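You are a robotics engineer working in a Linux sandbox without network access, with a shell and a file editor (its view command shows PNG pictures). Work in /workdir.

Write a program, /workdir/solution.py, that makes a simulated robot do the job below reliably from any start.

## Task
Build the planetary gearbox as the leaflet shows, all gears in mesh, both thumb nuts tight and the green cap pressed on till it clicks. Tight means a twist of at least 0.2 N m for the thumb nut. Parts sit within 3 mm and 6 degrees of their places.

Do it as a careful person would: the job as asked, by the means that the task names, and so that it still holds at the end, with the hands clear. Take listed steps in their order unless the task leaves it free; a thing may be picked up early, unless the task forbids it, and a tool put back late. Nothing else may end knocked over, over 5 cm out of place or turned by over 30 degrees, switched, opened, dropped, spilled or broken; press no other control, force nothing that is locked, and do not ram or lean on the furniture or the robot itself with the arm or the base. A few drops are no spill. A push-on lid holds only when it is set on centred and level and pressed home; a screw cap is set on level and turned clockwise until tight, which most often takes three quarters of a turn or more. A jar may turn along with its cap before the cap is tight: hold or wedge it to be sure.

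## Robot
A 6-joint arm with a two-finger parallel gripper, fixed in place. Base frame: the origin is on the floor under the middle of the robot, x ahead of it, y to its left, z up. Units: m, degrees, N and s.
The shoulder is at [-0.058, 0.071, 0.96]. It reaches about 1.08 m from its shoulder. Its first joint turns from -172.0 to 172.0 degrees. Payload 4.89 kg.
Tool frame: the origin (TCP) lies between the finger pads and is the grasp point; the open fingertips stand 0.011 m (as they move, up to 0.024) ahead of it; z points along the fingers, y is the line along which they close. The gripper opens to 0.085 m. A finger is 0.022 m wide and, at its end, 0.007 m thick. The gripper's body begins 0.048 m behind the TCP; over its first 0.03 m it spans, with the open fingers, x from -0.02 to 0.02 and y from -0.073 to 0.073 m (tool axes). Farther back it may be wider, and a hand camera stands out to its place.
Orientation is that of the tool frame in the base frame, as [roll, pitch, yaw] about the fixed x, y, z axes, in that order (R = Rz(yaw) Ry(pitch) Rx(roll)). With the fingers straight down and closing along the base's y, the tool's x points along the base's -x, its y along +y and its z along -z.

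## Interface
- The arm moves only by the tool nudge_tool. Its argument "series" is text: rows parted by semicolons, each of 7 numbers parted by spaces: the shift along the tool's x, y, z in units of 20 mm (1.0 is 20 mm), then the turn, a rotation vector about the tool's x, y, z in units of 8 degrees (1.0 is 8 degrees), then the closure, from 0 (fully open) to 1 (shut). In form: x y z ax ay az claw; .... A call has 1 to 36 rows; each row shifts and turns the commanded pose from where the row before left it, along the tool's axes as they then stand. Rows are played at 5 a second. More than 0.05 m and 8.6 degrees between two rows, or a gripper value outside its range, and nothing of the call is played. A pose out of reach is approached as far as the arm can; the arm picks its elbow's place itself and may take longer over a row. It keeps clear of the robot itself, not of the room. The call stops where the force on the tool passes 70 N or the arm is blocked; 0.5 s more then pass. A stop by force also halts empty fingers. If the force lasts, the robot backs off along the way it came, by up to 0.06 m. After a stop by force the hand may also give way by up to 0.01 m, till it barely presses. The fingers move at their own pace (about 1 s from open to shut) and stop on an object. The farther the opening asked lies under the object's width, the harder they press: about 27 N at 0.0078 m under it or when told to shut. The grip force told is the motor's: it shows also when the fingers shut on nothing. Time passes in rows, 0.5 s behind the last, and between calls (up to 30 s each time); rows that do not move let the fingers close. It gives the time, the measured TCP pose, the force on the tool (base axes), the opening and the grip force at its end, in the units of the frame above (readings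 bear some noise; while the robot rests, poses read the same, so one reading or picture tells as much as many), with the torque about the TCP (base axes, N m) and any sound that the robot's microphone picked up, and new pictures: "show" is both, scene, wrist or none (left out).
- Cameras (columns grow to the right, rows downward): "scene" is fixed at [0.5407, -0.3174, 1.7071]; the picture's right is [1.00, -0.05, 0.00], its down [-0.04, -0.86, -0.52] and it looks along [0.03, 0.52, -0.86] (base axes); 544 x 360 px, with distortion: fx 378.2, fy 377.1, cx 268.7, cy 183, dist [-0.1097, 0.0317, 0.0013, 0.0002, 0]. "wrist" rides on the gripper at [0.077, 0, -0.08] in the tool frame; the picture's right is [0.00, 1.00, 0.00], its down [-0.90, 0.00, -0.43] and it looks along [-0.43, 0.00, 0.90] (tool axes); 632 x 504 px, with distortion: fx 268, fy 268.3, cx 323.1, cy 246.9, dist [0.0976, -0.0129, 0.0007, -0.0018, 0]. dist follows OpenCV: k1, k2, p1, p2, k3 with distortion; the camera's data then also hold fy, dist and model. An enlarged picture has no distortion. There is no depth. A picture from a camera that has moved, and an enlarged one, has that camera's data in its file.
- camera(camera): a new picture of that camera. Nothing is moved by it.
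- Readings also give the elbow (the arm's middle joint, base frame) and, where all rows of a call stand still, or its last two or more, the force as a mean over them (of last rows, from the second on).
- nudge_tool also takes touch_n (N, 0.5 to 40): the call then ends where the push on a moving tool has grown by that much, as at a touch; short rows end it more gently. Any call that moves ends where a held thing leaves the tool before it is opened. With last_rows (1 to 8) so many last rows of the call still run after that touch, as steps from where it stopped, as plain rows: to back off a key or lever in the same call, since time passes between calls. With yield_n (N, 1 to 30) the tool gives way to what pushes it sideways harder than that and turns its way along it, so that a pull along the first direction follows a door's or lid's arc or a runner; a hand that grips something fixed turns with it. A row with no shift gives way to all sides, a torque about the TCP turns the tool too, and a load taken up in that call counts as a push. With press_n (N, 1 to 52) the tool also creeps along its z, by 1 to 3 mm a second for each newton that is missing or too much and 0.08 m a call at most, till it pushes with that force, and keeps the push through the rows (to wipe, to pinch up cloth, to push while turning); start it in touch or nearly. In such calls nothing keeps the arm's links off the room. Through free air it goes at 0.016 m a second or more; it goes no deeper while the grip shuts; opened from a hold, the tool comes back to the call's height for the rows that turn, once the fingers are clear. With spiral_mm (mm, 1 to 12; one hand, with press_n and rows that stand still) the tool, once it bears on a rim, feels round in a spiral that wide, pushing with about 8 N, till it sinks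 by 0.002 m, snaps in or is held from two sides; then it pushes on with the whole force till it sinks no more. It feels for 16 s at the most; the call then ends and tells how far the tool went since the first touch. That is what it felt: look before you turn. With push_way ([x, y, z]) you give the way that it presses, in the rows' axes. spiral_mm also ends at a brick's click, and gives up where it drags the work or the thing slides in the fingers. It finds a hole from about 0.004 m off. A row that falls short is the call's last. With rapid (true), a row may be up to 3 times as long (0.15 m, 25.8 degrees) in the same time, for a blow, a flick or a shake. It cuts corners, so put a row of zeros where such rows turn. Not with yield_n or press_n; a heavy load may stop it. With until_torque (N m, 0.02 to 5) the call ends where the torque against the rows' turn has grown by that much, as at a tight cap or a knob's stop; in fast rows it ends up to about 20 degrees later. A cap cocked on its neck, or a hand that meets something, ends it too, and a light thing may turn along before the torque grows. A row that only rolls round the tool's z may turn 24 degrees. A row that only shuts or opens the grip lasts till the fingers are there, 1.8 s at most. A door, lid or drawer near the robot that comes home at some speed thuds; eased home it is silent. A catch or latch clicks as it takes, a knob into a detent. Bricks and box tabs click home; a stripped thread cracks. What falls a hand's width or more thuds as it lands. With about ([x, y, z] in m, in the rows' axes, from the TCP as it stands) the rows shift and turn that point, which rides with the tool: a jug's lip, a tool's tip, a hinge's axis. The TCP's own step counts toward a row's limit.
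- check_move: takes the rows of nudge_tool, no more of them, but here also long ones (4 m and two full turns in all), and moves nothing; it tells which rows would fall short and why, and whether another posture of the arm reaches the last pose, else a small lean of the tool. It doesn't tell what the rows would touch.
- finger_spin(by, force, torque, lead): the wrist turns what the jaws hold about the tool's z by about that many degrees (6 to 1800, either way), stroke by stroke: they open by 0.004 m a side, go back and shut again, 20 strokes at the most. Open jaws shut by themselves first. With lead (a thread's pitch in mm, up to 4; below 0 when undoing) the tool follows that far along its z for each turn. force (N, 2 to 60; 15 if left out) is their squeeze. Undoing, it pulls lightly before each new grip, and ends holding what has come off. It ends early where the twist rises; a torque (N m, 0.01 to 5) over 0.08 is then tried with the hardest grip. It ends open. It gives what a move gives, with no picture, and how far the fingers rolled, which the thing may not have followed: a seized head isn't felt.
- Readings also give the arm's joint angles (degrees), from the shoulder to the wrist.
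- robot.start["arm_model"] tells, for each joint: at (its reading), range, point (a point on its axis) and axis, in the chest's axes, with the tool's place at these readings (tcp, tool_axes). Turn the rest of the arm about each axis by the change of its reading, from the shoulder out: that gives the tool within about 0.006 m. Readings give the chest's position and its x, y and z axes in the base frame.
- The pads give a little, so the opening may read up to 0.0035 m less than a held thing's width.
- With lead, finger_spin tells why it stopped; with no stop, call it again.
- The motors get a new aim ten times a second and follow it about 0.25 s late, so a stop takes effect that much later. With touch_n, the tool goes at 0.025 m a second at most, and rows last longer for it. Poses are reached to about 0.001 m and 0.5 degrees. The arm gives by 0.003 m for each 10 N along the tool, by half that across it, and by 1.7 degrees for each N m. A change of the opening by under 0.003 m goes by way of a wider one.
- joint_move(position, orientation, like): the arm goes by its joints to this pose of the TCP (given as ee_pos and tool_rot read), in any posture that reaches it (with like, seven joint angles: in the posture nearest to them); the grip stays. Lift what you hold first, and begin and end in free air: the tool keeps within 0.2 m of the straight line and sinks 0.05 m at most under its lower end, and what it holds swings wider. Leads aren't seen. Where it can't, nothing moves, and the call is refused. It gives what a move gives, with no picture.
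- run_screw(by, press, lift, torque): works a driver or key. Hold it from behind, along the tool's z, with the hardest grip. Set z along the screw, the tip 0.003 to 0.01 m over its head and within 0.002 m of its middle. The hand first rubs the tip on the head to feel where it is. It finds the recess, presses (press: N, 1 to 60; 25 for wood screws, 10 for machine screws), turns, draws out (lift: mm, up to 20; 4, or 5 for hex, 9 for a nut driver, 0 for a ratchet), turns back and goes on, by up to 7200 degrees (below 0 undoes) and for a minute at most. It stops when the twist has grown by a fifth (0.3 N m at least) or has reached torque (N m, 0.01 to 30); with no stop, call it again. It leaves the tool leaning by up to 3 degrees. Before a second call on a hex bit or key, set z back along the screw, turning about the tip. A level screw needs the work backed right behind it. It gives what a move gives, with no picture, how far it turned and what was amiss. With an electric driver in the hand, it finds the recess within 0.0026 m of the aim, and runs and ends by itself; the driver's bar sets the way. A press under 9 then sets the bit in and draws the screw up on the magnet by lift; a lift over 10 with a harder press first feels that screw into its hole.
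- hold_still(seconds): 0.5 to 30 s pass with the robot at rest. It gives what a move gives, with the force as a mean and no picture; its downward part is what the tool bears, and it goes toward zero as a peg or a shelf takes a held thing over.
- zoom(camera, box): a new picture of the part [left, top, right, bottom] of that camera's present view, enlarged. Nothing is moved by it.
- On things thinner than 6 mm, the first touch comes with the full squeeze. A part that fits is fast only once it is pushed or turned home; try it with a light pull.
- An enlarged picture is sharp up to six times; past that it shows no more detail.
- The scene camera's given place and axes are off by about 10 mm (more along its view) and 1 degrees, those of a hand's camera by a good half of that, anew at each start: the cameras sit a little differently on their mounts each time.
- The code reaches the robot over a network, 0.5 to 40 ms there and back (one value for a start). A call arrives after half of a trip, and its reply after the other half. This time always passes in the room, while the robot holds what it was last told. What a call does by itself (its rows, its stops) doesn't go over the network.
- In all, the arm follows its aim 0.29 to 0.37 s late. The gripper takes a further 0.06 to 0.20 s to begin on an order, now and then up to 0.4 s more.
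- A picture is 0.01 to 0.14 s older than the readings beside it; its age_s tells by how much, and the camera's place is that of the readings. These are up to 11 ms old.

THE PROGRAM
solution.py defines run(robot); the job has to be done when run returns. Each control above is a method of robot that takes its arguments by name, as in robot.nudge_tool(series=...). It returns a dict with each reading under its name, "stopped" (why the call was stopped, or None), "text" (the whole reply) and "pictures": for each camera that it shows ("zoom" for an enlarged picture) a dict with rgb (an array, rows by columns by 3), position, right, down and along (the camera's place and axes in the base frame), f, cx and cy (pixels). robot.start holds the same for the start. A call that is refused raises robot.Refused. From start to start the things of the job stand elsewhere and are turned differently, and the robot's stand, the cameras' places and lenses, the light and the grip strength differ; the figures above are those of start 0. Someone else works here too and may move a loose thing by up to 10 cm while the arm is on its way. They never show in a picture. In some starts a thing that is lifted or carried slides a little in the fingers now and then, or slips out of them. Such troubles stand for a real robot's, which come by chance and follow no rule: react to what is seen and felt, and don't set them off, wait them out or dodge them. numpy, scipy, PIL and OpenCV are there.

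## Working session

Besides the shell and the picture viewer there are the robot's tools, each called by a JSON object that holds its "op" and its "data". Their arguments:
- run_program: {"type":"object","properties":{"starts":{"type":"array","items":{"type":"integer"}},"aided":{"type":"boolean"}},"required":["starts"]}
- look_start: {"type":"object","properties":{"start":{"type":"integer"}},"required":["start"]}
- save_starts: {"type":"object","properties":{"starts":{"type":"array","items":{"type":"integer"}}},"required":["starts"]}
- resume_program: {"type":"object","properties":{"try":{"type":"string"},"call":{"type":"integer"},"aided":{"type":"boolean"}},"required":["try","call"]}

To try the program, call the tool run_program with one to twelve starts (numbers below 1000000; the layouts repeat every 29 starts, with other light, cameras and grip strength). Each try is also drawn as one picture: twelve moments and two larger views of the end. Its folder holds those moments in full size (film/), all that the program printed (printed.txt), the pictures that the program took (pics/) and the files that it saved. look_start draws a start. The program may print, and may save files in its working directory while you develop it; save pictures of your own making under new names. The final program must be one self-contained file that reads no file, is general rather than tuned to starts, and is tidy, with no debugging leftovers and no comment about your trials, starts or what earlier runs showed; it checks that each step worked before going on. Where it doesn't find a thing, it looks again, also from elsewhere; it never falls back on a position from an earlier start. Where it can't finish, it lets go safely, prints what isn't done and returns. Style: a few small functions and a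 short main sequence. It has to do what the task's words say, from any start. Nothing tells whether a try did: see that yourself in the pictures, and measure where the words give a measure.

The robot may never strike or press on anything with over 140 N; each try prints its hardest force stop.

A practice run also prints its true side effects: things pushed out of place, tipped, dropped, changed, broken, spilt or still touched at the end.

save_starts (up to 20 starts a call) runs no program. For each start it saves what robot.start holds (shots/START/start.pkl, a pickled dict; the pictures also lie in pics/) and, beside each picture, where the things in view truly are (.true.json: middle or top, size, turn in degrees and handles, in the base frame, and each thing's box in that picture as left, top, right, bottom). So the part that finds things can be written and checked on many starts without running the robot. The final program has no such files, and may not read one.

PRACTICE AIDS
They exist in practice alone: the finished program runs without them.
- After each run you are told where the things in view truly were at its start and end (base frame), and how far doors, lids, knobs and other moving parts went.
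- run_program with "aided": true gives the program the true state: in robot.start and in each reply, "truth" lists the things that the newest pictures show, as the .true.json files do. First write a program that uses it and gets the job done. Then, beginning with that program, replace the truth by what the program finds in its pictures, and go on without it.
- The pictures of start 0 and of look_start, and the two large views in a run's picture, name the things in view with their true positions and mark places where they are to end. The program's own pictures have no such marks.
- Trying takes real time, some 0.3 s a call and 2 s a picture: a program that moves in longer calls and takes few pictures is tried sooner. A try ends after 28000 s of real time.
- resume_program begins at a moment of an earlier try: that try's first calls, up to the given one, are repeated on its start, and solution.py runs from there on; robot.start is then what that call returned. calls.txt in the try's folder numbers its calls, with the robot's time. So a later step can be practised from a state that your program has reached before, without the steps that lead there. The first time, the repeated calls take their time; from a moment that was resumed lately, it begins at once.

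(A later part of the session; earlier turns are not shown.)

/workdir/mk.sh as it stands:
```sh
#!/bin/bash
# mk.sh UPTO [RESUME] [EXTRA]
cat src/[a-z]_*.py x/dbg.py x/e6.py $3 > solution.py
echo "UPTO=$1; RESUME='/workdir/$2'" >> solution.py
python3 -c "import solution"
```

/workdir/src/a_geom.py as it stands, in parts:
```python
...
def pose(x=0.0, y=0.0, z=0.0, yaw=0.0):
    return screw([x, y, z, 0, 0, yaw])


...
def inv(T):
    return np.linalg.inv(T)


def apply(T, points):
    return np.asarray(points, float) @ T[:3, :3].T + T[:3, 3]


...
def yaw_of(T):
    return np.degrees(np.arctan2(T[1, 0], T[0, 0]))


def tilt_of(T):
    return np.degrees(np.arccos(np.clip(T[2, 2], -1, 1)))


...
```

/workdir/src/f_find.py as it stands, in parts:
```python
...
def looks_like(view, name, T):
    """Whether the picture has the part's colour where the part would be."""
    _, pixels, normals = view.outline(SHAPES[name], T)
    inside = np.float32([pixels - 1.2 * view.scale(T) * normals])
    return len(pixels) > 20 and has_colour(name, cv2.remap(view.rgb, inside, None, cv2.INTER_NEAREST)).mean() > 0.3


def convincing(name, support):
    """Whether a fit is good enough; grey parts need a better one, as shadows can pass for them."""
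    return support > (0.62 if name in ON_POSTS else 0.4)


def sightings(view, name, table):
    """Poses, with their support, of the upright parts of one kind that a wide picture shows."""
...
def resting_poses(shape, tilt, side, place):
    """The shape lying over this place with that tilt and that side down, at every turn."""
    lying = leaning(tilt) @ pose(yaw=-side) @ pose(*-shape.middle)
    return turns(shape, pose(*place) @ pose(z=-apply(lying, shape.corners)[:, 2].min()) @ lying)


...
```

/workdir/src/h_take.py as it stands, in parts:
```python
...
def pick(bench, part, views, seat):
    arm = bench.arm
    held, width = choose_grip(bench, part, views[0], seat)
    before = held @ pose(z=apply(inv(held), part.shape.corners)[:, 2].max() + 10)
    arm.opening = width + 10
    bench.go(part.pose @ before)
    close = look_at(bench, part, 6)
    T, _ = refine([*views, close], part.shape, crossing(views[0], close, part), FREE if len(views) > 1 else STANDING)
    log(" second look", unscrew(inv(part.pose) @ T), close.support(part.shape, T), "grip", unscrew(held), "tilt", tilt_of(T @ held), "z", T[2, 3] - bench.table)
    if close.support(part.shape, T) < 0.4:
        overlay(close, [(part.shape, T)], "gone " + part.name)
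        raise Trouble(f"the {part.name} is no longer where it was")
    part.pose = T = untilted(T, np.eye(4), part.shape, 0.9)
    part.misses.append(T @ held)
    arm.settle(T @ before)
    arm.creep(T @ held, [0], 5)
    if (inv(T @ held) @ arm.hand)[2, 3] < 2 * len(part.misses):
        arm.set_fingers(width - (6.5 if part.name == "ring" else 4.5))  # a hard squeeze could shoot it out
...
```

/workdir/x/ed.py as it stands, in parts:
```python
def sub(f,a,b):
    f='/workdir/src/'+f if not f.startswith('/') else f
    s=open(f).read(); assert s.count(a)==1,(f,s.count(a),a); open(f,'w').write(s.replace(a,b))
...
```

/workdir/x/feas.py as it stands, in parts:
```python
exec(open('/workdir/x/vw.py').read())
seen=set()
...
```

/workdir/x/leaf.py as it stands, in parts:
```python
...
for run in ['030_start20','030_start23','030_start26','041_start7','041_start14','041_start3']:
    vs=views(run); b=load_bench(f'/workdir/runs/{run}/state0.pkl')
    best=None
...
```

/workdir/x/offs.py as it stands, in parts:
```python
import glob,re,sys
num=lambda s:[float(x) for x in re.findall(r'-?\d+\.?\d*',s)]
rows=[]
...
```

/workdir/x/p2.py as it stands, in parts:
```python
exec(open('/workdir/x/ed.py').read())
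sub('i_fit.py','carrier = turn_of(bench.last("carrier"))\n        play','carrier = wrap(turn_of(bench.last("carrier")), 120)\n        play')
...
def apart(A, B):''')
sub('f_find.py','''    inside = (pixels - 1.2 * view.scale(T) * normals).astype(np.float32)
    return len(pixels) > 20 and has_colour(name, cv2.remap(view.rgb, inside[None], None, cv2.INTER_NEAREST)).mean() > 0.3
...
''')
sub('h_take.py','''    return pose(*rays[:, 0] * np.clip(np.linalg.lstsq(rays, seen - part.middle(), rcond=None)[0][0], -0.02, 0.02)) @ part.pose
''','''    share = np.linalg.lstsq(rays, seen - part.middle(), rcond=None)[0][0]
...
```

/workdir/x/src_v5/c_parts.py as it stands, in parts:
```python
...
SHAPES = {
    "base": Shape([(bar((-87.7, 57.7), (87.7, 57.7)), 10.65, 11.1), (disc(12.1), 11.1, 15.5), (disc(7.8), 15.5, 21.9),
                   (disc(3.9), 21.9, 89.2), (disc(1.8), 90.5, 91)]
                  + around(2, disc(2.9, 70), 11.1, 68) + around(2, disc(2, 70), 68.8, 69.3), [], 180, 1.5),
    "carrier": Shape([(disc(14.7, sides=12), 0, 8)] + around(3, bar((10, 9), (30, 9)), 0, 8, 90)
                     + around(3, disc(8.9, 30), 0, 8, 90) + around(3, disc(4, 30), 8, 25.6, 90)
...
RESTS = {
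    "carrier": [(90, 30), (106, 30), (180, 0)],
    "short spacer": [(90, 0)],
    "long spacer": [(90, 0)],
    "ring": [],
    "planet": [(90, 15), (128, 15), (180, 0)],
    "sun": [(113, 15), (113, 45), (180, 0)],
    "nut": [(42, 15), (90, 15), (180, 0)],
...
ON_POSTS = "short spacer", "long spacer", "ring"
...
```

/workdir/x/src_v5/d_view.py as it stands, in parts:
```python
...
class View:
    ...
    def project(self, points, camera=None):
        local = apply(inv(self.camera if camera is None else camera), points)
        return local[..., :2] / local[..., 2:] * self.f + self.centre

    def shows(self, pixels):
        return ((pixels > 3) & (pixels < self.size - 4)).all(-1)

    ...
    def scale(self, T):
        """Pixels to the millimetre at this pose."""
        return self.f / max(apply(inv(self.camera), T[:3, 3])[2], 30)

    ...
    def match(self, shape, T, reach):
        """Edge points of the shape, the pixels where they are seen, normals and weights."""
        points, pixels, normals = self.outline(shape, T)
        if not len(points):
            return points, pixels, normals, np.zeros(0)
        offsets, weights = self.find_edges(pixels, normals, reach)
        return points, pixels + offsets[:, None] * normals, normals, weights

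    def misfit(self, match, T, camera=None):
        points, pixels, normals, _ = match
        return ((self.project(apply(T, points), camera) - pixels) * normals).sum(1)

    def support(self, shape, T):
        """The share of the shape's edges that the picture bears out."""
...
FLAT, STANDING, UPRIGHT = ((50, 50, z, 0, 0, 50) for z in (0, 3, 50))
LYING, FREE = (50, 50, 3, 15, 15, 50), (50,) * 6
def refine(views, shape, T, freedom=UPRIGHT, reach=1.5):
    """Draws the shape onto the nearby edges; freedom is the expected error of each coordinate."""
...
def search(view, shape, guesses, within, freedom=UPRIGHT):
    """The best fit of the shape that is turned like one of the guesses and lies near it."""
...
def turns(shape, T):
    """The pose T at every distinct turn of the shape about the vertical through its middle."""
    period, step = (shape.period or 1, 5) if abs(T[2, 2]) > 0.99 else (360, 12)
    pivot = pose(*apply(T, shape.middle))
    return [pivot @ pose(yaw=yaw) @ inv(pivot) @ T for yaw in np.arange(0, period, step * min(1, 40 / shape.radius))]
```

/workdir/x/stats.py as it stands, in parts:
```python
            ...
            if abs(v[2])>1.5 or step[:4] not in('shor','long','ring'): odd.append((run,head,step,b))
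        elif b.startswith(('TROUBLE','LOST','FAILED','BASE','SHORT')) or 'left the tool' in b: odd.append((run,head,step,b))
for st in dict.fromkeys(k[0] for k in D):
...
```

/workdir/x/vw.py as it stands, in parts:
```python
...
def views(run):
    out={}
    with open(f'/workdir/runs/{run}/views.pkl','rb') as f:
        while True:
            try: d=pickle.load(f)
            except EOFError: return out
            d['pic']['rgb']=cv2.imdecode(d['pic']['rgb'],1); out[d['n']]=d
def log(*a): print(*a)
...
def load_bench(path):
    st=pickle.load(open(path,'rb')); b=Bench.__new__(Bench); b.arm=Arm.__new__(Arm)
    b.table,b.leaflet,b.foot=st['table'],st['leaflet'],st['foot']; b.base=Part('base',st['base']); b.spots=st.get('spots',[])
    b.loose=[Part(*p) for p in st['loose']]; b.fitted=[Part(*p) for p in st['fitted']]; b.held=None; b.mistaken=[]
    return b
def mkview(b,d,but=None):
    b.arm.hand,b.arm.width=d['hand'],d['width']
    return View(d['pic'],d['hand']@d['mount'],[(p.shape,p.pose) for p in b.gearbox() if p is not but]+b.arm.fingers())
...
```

View /workdir/v/m.png

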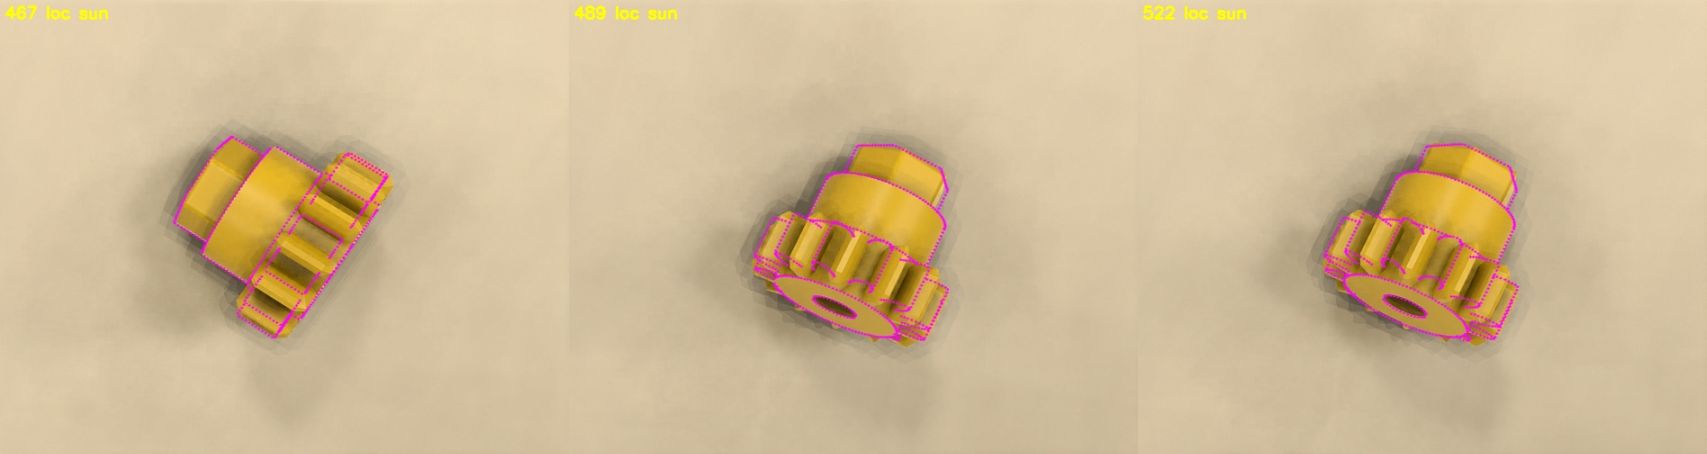

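```bash
cd /workdir && cat > x/slips.py <<'EOF'
exec(open('/workdir/x/vw.py').read())
import re,os
num=lambda s:[float(x) for x in re.findall(r'-?\d+\.?\d*',s)]
for f in sorted(glob.glob('/workdir/runs/0[234]*/log.txt')):
    run=f.split('/')[-2]
    if run[:3] not in('021','027','030','041','043'): continue
    L=open(f).read().split('\n'); vs=None
    for i,l in enumerate(L):
        if '! nudge_tool' in l and 'left the tool' in l:
            try:
                vs=vs or views(run); b=load_bench(f'/workdir/runs/{run}/state0.pkl')
                j=max(k for k in range(i) if 'second look' in L[k]); n=int(re.search(r'c(\d+)\]',L[j])[1]); hand=vs[n]['hand']
                lost=next(x for x in L[i:] if 'LOST' in x); name=lost.split('LOST ')[1].split(' [')[0]
                k=next((k for k in range(i,len(L)) if ' grips ' in L[k]),None)
                foot=pose(*b.foot[:3,3],yaw_of(b.foot)); F=inv(foot)
                p0=hand[:3,3]; pl=np.array(num(lost.split('LOST')[1])[:3])
                s=f"{run} {name:12s} from {apply(F,p0)[:2].round()} stop {(apply(F,pl)-apply(F,p0))[:2].round()} handx {(F@hand)[:2,0].round(1)}"
                if k:
                    e=max(m for m in range(k) if 'examine' in L[m]); v=num(L[e].split('examine')[1]); p=np.array(v[:3])
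                    s+=f" landed {(apply(F,p)-apply(F,p0))[:2].round()} inhand {apply(inv(hand),p)[:2].round()} tilt {v[3]}"
                print(s)
            except Exception as e: print(run,repr(e))
EOF
python3 x/slips.py; grep -h -A1 "examine \(sun\|planet\)" runs/0{2,3,4}*/log.txt | grep twice | awk '{for(i=1;i<=NF;i++) if($i=="twice"){print $(i+1)}}' | awk -F: '$1>60 && $1<150' | sort -t: -k2 -n | tr '\n' ' '
```

```text
021_start0 ring         from [  12. -220.] stop [376.  54.] handx [1.  0.3] landed [-165.   47.] inhand [-141.   88.] tilt 0.0
021_start4 ring         from [ 151. -145.] stop [-162. -134.] handx [ 1.  -0.1] landed [-380.   46.] inhand [-382.    6.] tilt 0.0
027_start14 crank        from [-367. -189.] stop [104.  11.] handx [ 1.  -0.1]
027_start18 nut          from [ -61. -374.] stop [-3. 33.] handx [-0.9 -0.4] landed [267.  74.] inhand [-276.   27.] tilt 0.0
030_start26 planet       from [  27. -110.] stop [ 15. -35.] handx [-0.5 -0.9] landed [ 15. -35.] inhand [24. 29.] tilt 0.0
030_start32 planet       from [-126. -378.] stop [50. 80.] handx [-0.3 -0.9] landed [385.  27.] inhand [-151.  355.] tilt 0.0
030_start44 sun          from [-291.   52.] stop [ 96. -83.] handx [-0.4 -0.9] landed [ 1. -6.] inhand [6. 3.] tilt 0.0
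041_start10 StopIteration()
041_start10 StopIteration()
041_start14 nut          from [ 388. -169.] stop [-29.  -2.] handx [-0.8 -0.6] landed [-29.  -2.] inhand [ 24. -16.] tilt 33.0
041_start28 nut          from [370. -94.] stop [-76. -30.] handx [-0.6 -0.8] landed [-1. -5.] inhand [4. 2.] tilt 42.0
043_start30 planet       from [ 313. -339.] stop [-118.   81.] handx [-0.2 -1. ] landed [-14.  15.] inhand [-12. -17.] tilt 180.0
043_start30 sun          from [409.  -7.] stop [-231.  -70.] handx [-0.6 -0.8] landed [-91. -29.] inhand [ 74. -59.] tilt 0.0
043_start35 nut          from [-334. -398.] stop [75. 55.] handx [ 0.2 -1. ]
043_start38 sun          from [-346. -172.] stop [76. -1.] handx [-0.2 -1. ] landed [ 32. -14.] inhand [ 6. 34.] tilt 116.0
043_start38 sun          from [-309. -193.] stop [53. -2.] handx [ 0.5 -0.4]
043_start52 crank        from [   8. -321.] stop [39. 33.] handx [ 1.  -0.1] landed [-10.  -1.] inhand [-12.  -2.] tilt 0.0
116:0.34 115:0.36 116:0.39 115:0.42 116:0.42 116:0.43 116:0.43 116:0.43 115:0.46 116:0.47 90:0.47 
```

```bash
cd /workdir && cat > x/sunfit.py <<'EOF'
exec(open('/workdir/x/vw.py').read())
run='043_start38'; vs=views(run); b=load_bench(f'/workdir/runs/{run}/state15.pkl'); S=SHAPES['sun']; ims=[]; keep=[]
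for n1,n2,pl in ((465,467,[424,451,744]),(487,489,[434,474,744])):
    V=[mkview(b,vs[n]) for n in (n1,n2)]
    T=max((search(V[0],S,resting_poses(S,t,s,pl),16,LYING) for t,s in RESTS['sun']),key=lambda f:f[1])[0]
    fits=[refine(V,S,refine(V,S,T@pose(yaw=y),FREE,1.5)[0],FREE) for y in range(0,60,5)]
    print([f"{yaw_of(inv(T)@F):.0f}:{s:.2f}" for F,s in fits])
    T=max(fits,key=lambda f:f[1])[0]; keep.append((n1,n2,T))
    d=inv(T)[:3,:3]@[0,0,-1]; print('side',np.degrees(np.arctan2(d[1],d[0]))%60,tilt_of(T))
    for v in V:
        sl=max(1,0.2*v.scale(T)); m=v.match(S,T,2*sl); w=m[3]*np.exp(-0.5*(v.misfit(m,T)/sl)**2); px=v.project(apply(T,m[0]))
        c=px.mean(0).astype(int)-140; im=cv2.resize(v.rgb[c[1]:c[1]+280,c[0]:c[0]+280,::-1],None,fx=3,fy=3,interpolation=cv2.INTER_CUBIC)
        for p,x in zip(px,w): cv2.circle(im,tuple(((p-c+0.5)*3).astype(int)),1,(0,160,0) if x>0.4 else (255,0,255),-1)
        ims.append(im)
pickle.dump(keep,open('/workdir/x/sunposes.pkl','wb'))
cv2.imwrite('/workdir/v/m.png',np.hstack([ims[1],ims[3]]))
EOF
python3 x/sunfit.py
```

```text
['-2:0.46', '4:0.46', '15:0.53', '15:0.53', '15:0.53', '24:0.43', '29:0.44', '35:0.48', '45:0.57', '45:0.57', '45:0.57', '53:0.44']
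side 59.970513418486 115.12983093914714
['-1:0.44', '4:0.43', '9:0.43', '18:0.51', '18:0.51', '18:0.51', '31:0.42', '35:0.43', '40:0.46', '48:0.57', '48:0.57', '48:0.56']
side 0.09177045879773497 115.38304870131985
```

View /workdir/v/m.png

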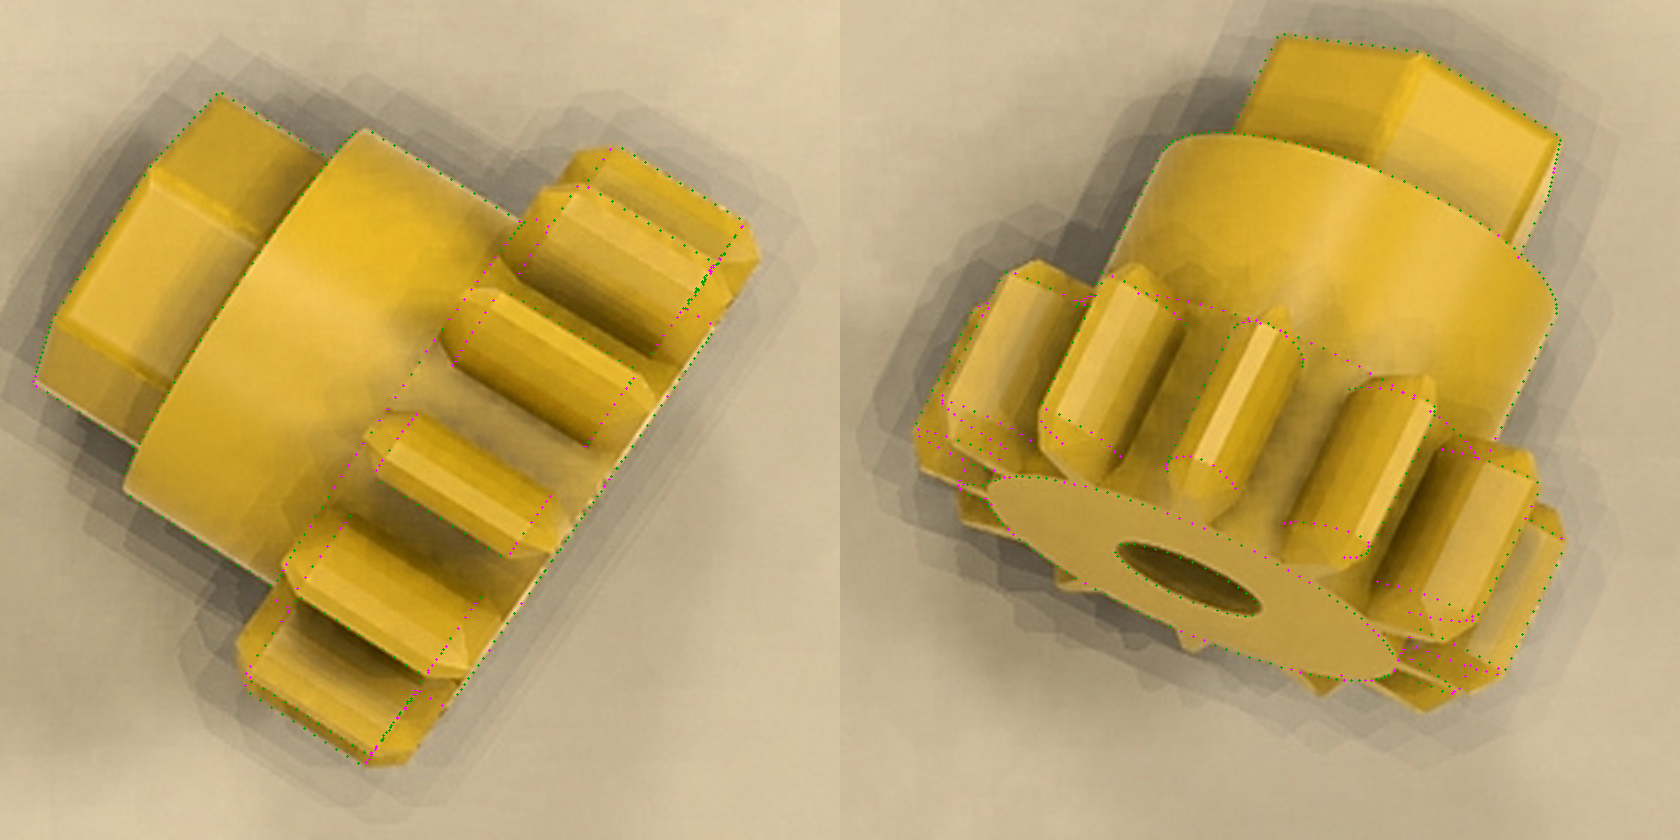

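```bash
cd /workdir && cat > x/margins.py <<'EOF'
import glob,re,collections
num=lambda s:[float(x) for x in re.findall(r'-?\d+\.?\d*',s)]
rej=collections.defaultdict(list); acc=collections.defaultdict(list); gone=[]; kept=[]; hold=collections.defaultdict(list); seen=collections.defaultdict(list)
for f in sorted(glob.glob('/workdir/runs/0[234]*/log.txt')):
    if f.split('/')[-2][:3]<'027': continue
    L=[l.split(']',1)[1].strip() for l in open(f) if l.startswith('[')]+['','']
    for i,l in enumerate(L):
        if l.startswith('examine'):
            n=l[8:].split(' [')[0]; s=float(re.search(r':(\d\.\d+)',l)[1]); j=i+1
            while L[j].startswith('twice'): s=max(map(float,re.findall(r':(\d\.\d+)',L[j]))); j+=1
            (acc if L[j].startswith(('grips','seen')) else rej)[n].append(s)
        if l.startswith('second'): (gone if 'no longer' in L[i+1] else kept).append(num(l)[6])
        if l.startswith('hold'): hold[n].append(num(l)[6])
        if l.startswith('seen'): seen[l[5:].split(' [')[0]].append(num(l)[-1])
for n in acc: print(n,'rej',sorted(rej[n])[::-1][:8],'acc',sorted(acc[n])[:6],'hold',sorted(hold[n])[:4],'seen',sorted(seen[n])[:5])
print(sorted(gone)[::-1][:10],sorted(kept)[:10])
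EOF
python3 x/margins.py; grep -B4 -A3 "did not get hold" runs/043_start{37,40}/log.txt | cut -c20-220; awk '/=== step 9/,/=== step 15/' runs/043_start41/log.txt | grep "===\|known\|patch" | cut -c1-150
```

```text
carrier rej [0.0, 0.0, 0.0, 0.0] acc [0.57, 0.6, 0.62, 0.63, 0.63, 0.64] hold [0.64, 0.65, 0.65, 0.66] seen [0.41, 0.42, 0.43, 0.45, 0.45]
short spacer rej [0.36, 0.3, 0.0, 0.0, 0.0, 0.0, 0.0, 0.0] acc [0.71, 0.73, 0.73, 0.79, 0.8, 0.81] hold [0.85, 0.85, 0.85, 0.85] seen [0.81, 0.83, 0.84, 0.87, 0.87]
ring rej [0.4, 0.28, 0.28, 0.26, 0.24, 0.22, 0.21, 0.21] acc [0.76, 0.77, 0.78, 0.79, 0.79, 0.79] hold [0.81, 0.84, 0.85, 0.85] seen [0.21, 0.26, 0.26, 0.27, 0.28]
planet rej [0.13, 0.0, 0.0, 0.0, 0.0, 0.0, 0.0, 0.0] acc [0.48, 0.72, 0.73, 0.73, 0.73, 0.74] hold [0.78, 0.78, 0.79, 0.79] seen [0.48, 0.71, 0.71, 0.72, 0.79]
sun rej [0.43, 0.43, 0.43, 0.42, 0.41, 0.4, 0.38, 0.34] acc [0.46, 0.48, 0.67, 0.68, 0.73, 0.74] hold [0.79, 0.79, 0.79, 0.8] seen [0.4, 0.76, 0.76, 0.77, 0.77]
long spacer rej [0.52, 0.49, 0.48, 0.48, 0.47, 0.46, 0.44, 0.43] acc [0.82, 0.82, 0.84, 0.84, 0.85, 0.85] hold [0.9, 0.91, 0.91, 0.91] seen [0.71, 0.73, 0.75, 0.76, 0.76]
nut rej [0.0, 0.0, 0.0] acc [0.53, 0.61, 0.68, 0.68, 0.68, 0.68] hold [0.68, 0.68, 0.7, 0.7] seen [0.68, 0.68, 0.7, 0.7, 0.71]
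crank rej [0.4, 0.39, 0.38, 0.37, 0.36, 0.34, 0.0, 0.0] acc [0.55, 0.62, 0.64, 0.64, 0.65, 0.65] hold [0.6, 0.61, 0.62, 0.62] seen [0.66, 0.69, 0.69, 0.71, 0.71]
cap rej [] acc [0.81, 0.82, 0.82, 0.82, 0.83, 0.83] hold [0.85, 0.85, 0.86, 0.86] seen [0.92, 0.92, 0.92, 0.92, 0.92]
[0.22, 0.12, 0.05, 0.04, 0.03, 0.03, 0.02, 0.02, 0.02, 0.02] [0.42, 0.45, 0.55, 0.55, 0.55, 0.56, 0.56, 0.59, 0.6, 0.61]
g.txt-[ 121.2 c53]  grips 48 [160. 160. 150. 168. 158. 165. 180. 181. 166. 174. 189. 174. 181. 181.]
g.txt-[ 132.1 c55]  second look [-0.12 -0.04  0.06  0.1   0.14 -0.  ] 0.55 grip [  0.   36.    1.5  -0.   -0.  -90. ] tilt 0.62 z 0.13
g.txt-[ 133.2 c57]   ! nudge_tool stopped in row 10: the force on the tool changed by as much as was asked None [0.8, 0.5, 0.5]
g.txt-[ 135.7 c57]  gripped 27.3 0.2 [0.8, 0.5, 0.5] err [-0.01  0.16  8.13  0.2  -0.1   0.08]
g.txt:[ 138.0 c59] TROUBLE the fingers did not get hold of the carrier
g.txt-[ 143.7 c61]   base [-0.22 -0.16  0.    0.    0.   -0.1 ] 0.71
g.txt-[ 147.4 c63] examine carrier [534.97 683.92 756.19] 0:0.68/148 90:0.21/-128 108:0.15/-199
g.txt-[ 147.4 c63]  grips 47 [287. 216. 216. 207. 179. 224. 300. 216. 224. 237. 237. 223. 230. 309.]

g.txt-[ 948.3 c507]  grips 3 [22. 31. 31.]
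g.txt-[ 953.8 c509]  second look [ 0.   -0.07 -0.21  0.    0.   -0.02] 0.75 grip [-23.    0.    1.5   0.    0.    0. ] tilt 0.0 z 0.41
g.txt-[ 954.8 c511]   ! nudge_tool stopped in row 13: the force on the tool changed by as much as was asked None [0.6, -0.4, 1.0]
g.txt-[ 958.0 c511]  gripped 27.9 0.0 [0.6, -0.4, 1.0] err [ 0.23  0.22  2.56 -0.    0.1   0.15]
g.txt:[ 960.5 c513] TROUBLE the fingers did not get hold of the crank
g.txt-[ 964.4 c515]   base [0.37 0.13 0.   0.   0.   0.06] 0.76
g.txt-[ 964.4 c516]   seen ring [-0.15  0.33 -0.21 -0.02 -0.02  0.03] 0.92
g.txt-[ 964.4 c517]   seen sun [-0.17  0.19 -0.98 -0.14 -0.01  0.02] 0.86
[ 487.0 c266] === step 9 ('long spacer', 0, 34) real 779.69 cpu 86.89
[ 522.2 c288] === step 10 ('long spacer', 180, 34) real 850.29 cpu 89.79
[ 577.9 c310] === step 11 ('ring', 0, 52) real 1007.75 cpu 98.66
[ 617.1 c334] === step 12 ('planet', 90, 53) real 1090.37 cpu 102.5
[ 654.1 c357] === step 13 ('planet', 210, 53) real 1162.2 cpu 107.04
[ 689.0 c380] === step 14 ('planet', 330, 53) real 1227.01 cpu 111.19
[ 696.9 c387]   patch planet [674.84 592.95 761.96] 128.68 0.31
[ 696.9 c388]   patch planet [571.15 351.53 811.55] 178.05 0.22
[ 696.9 c389]   patch planet [551.13 308.8  806.26] 0.0 0.51
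[ 696.9 c390]   patch planet [607.72 133.29 742.82] 0.0 0.7
[ 761.0 c397]   patch planet [608.   133.9  742.57] 0.0 0.7
[ 761.0 c398]   patch planet [563.85 347.55 791.95] 0.0 0.21
[ 761.0 c399]   patch planet [530.07 297.43 832.  ] 128.47 0.21
[ 761.0 c400]   patch planet [524.2  348.86 828.99] 89.48 0.17
[ 833.7 c403]   patch planet [538.05 309.36 828.05] 92.82 0.19
[ 873.1 c410]   patch planet [686.47 584.28 760.46] 126.29 0.42
[ 873.1 c411]   patch planet [569.7  355.91 777.14] 0.0 0.0
[ 873.1 c412]   patch planet [559.93 310.14 822.99] 177.97 0.17
[ 873.1 c413]   patch planet [534.18 329.09 829.36] 90.18 0.31
[ 873.1 c413]  known planet 0.70[608 133 743]
[ 974.5 c432] === step 15 ('sun', 0, 53) real 1690.93 cpu 341.65
```

```bash
cd /workdir && head -12 runs/043_start41/log.txt | cut -c1-250; grep -h "seen carrier" runs/04[13]*/log.txt | awk '{print $NF}' | sort -n | head -12 | tr '\n' ' '; cat > x/miss.py <<'EOF'
exec(open('/workdir/x/vw.py').read())
run='043_start41'; vs=views(run); b=load_bench(f'/workdir/runs/{run}/state0.pkl'); S=SHAPES['planet']; T=pose(608,134,744,-40); ims=[]
for n in [k for k in vs if 28<k<48]:
    v=mkview(b,vs[n]); px=v.project(apply(T,S.middle))
    if v.shows(px):
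        F,s=search(v,S,turns(S,T),3,STANDING)
        print(n,px,s,looks_like(v,'planet',F),[(t[:3,3].round(),round(s,2)) for t,s in sightings(v,'planet',b.table+2)])
        c=np.clip(px.astype(int)-50,0,v.size-100); ims.append(cv2.resize(v.rgb[c[1]:c[1]+100,c[0]:c[0]+100,::-1],None,fx=4,fy=4))
cv2.imwrite('/workdir/v/m.png',np.hstack(ims))
EOF
python3 x/miss.py
```

```text
[  44.0 c30] calibration [ -0.77   1.21 -15.75  -0.32   0.02   0.19] [544.22 338.94 740.14   0.     0.   -52.83] [0.7  0.76 0.69 0.64 0.74 0.59 0.57 0.66 0.57 0.71 0.77 0.62]
[ 105.4 c46] carrier 0.77[739  37 743] 0.69[370 691 741]
[ 105.4 c46] short spacer 0.82[256 554 742] 0.80[258 504 742]
[ 105.4 c46] long spacer 0.82[491 224 741] 0.79[660  75 741]
[ 105.4 c46] ring 0.73[467 584 744] 0.70[777 277 743]
[ 105.4 c46] planet 0.66[284 357 741] 0.58[948  78 741] 0.57[779 119 742] 0.53[433 448 742] 0.49[540 707 741]
[ 105.4 c46] sun 0.53[334 558 741] 0.51[860 130 741]
[ 105.4 c46] nut 0.76[554  99 741] 0.62[257 430 742] 0.58[335 555 742] 0.51[864 127 742]
[ 105.4 c46] crank 0.76[329 435 742]
[ 105.4 c46] cap 0.93[435 275 742]
[ 105.4 c46] spots 437 [[674.0, 206.0], [682.0, 179.0], [702.0, 152.0], [703.0, 182.0]]
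[ 111.4 c47] === step 0 ('carrier', 0, 16) real 279.0 cpu 44.19
0.56 0.58 0.59 0.59 0.6 0.6 0.62 0.62 0.63 0.63 0.63 0.64 32 [68.63 17.58] 0.5525594972126832 True [(array([780., 119., 741.]), np.float64(0.56)), (array([874., 459., 742.]), np.float64(0.25)), (array([753., 574., 742.]), np.float64(0.26))]
38 [279.86 335.13] 0.38869714179259146 True [(array([608., 134., 742.]), np.float64(0.4))]
```

View /workdir/v/m.png

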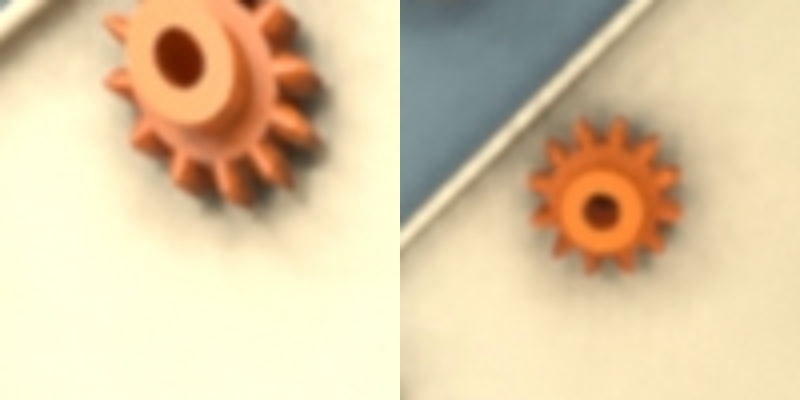

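```bash
cd /workdir && python3 - <<'EOF'
exec(open('/workdir/x/ed.py').read())
sub('f_find.py','0.62 if name in ON_POSTS else 0.4)','0.62 if name in ON_POSTS else 0.33)')
sub('h_take.py','if close.support(part.shape, T) < 0.4:','if close.support(part.shape, T) < 0.32:')
sub('c_parts.py','"planet": [(90, 15), (128, 15), (180, 0)],','"planet": [(90, 15), (128, 0), (128, 15), (180, 0)],')
sub('c_parts.py','"sun": [(113, 15), (113, 45), (180, 0)],','"sun": [(115, 0), (115, 15), (115, 30), (115, 45), (180, 0)],')
EOF
cat x/x8.py; for d in runs/029*; do echo $d $(grep -c DROP $d/log.txt) $(tail -1 $d/printed.txt | cut -c1-100); done
```

```text
_plain_line_up=line_up
def prepare(bench,k):
    rng=np.random.default_rng(int(abs(bench.arm.lens['cx'])*1000)+SEED)
    _S['rng']=rng; kinds=rng.permutation(len(GRIPS))[:NDROPS]
    _S['drops']={int(rng.choice([i for i,s in enumerate(STEPS) if s[0]==list(GRIPS)[j]])) for j in kinds}; log('drops',sorted(_S['drops']))
    return k
def line_up(bench,step):
    k=len(bench.fitted); a=bench.arm; rng=_S['rng']
    if k in _S['drops']:
        _S['drops'].remove(k)
        up=pose(z=bench.table+CLEAR_OF_SHAFT-bench.load(a.aim)[:,2].min())@a.aim
        way=(bench.base.pose[:3,3]-up[:3,3])*[1,1,0]
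        for _ in range(50):
            h=pose(*way*rng.uniform(0,0.9))@up@pose(z=8)@screw([0,0,0,rng.uniform(-25,25),rng.uniform(-35,35),0])
            if reachable(h) and clearance(h,40,bench.obstacles(bench.held,h[:3,3]))>15 and gap_between(bench.load(h),bench.obstacles(bench.held,h[:3,3]))>10: break
        else: h=up
        bench.go(h); o=a.opening; a.set_fingers(a.width+16); a.set_fingers(o)
        log('######## DROPPED',step[0],a.hand[:3,3],apart(a.hand,bench.base.pose))
        raise Trouble('dropped')
    return _plain_line_up(bench,step)
runs/029_start11 3 FAILED Hopeless('a step keeps failing')
runs/029_start12 3 FAILED Hopeless('no ring is to be found')
runs/029_start13 3 FAILED Hopeless('no ring is to be found')
runs/029_start17 3 FAILED Hopeless('a step keeps failing')
runs/029_start3 4 FAILED Hopeless('a step keeps failing')
runs/029_start4 3 FAILED Hopeless('no ring is to be found')
runs/029_start5 3 FAILED Hopeless('no ring is to be found')
runs/029_start6 3 FAILED Hopeless('no ring is to be found')
runs/029_start8 3 FAILED Hopeless('no ring is to be found')
runs/029_start9 3 FAILED Hopeless('no ring is to be found')
```

```bash
cd /workdir && sed -i "s/int(abs(bench.arm.lens\['cx'\])\*1000)/int(abs(bench.base.pose[0,3])*1000)/; s/rng.uniform(0,0.9)/rng.uniform(0,0.1 if step[0]=='ring' else 0.4)/" x/x8.py && ./mk.sh 20 none x/x8.py && echo "SEED=1; NDROPS=5" >> solution.py
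```

```text
(no output)
```

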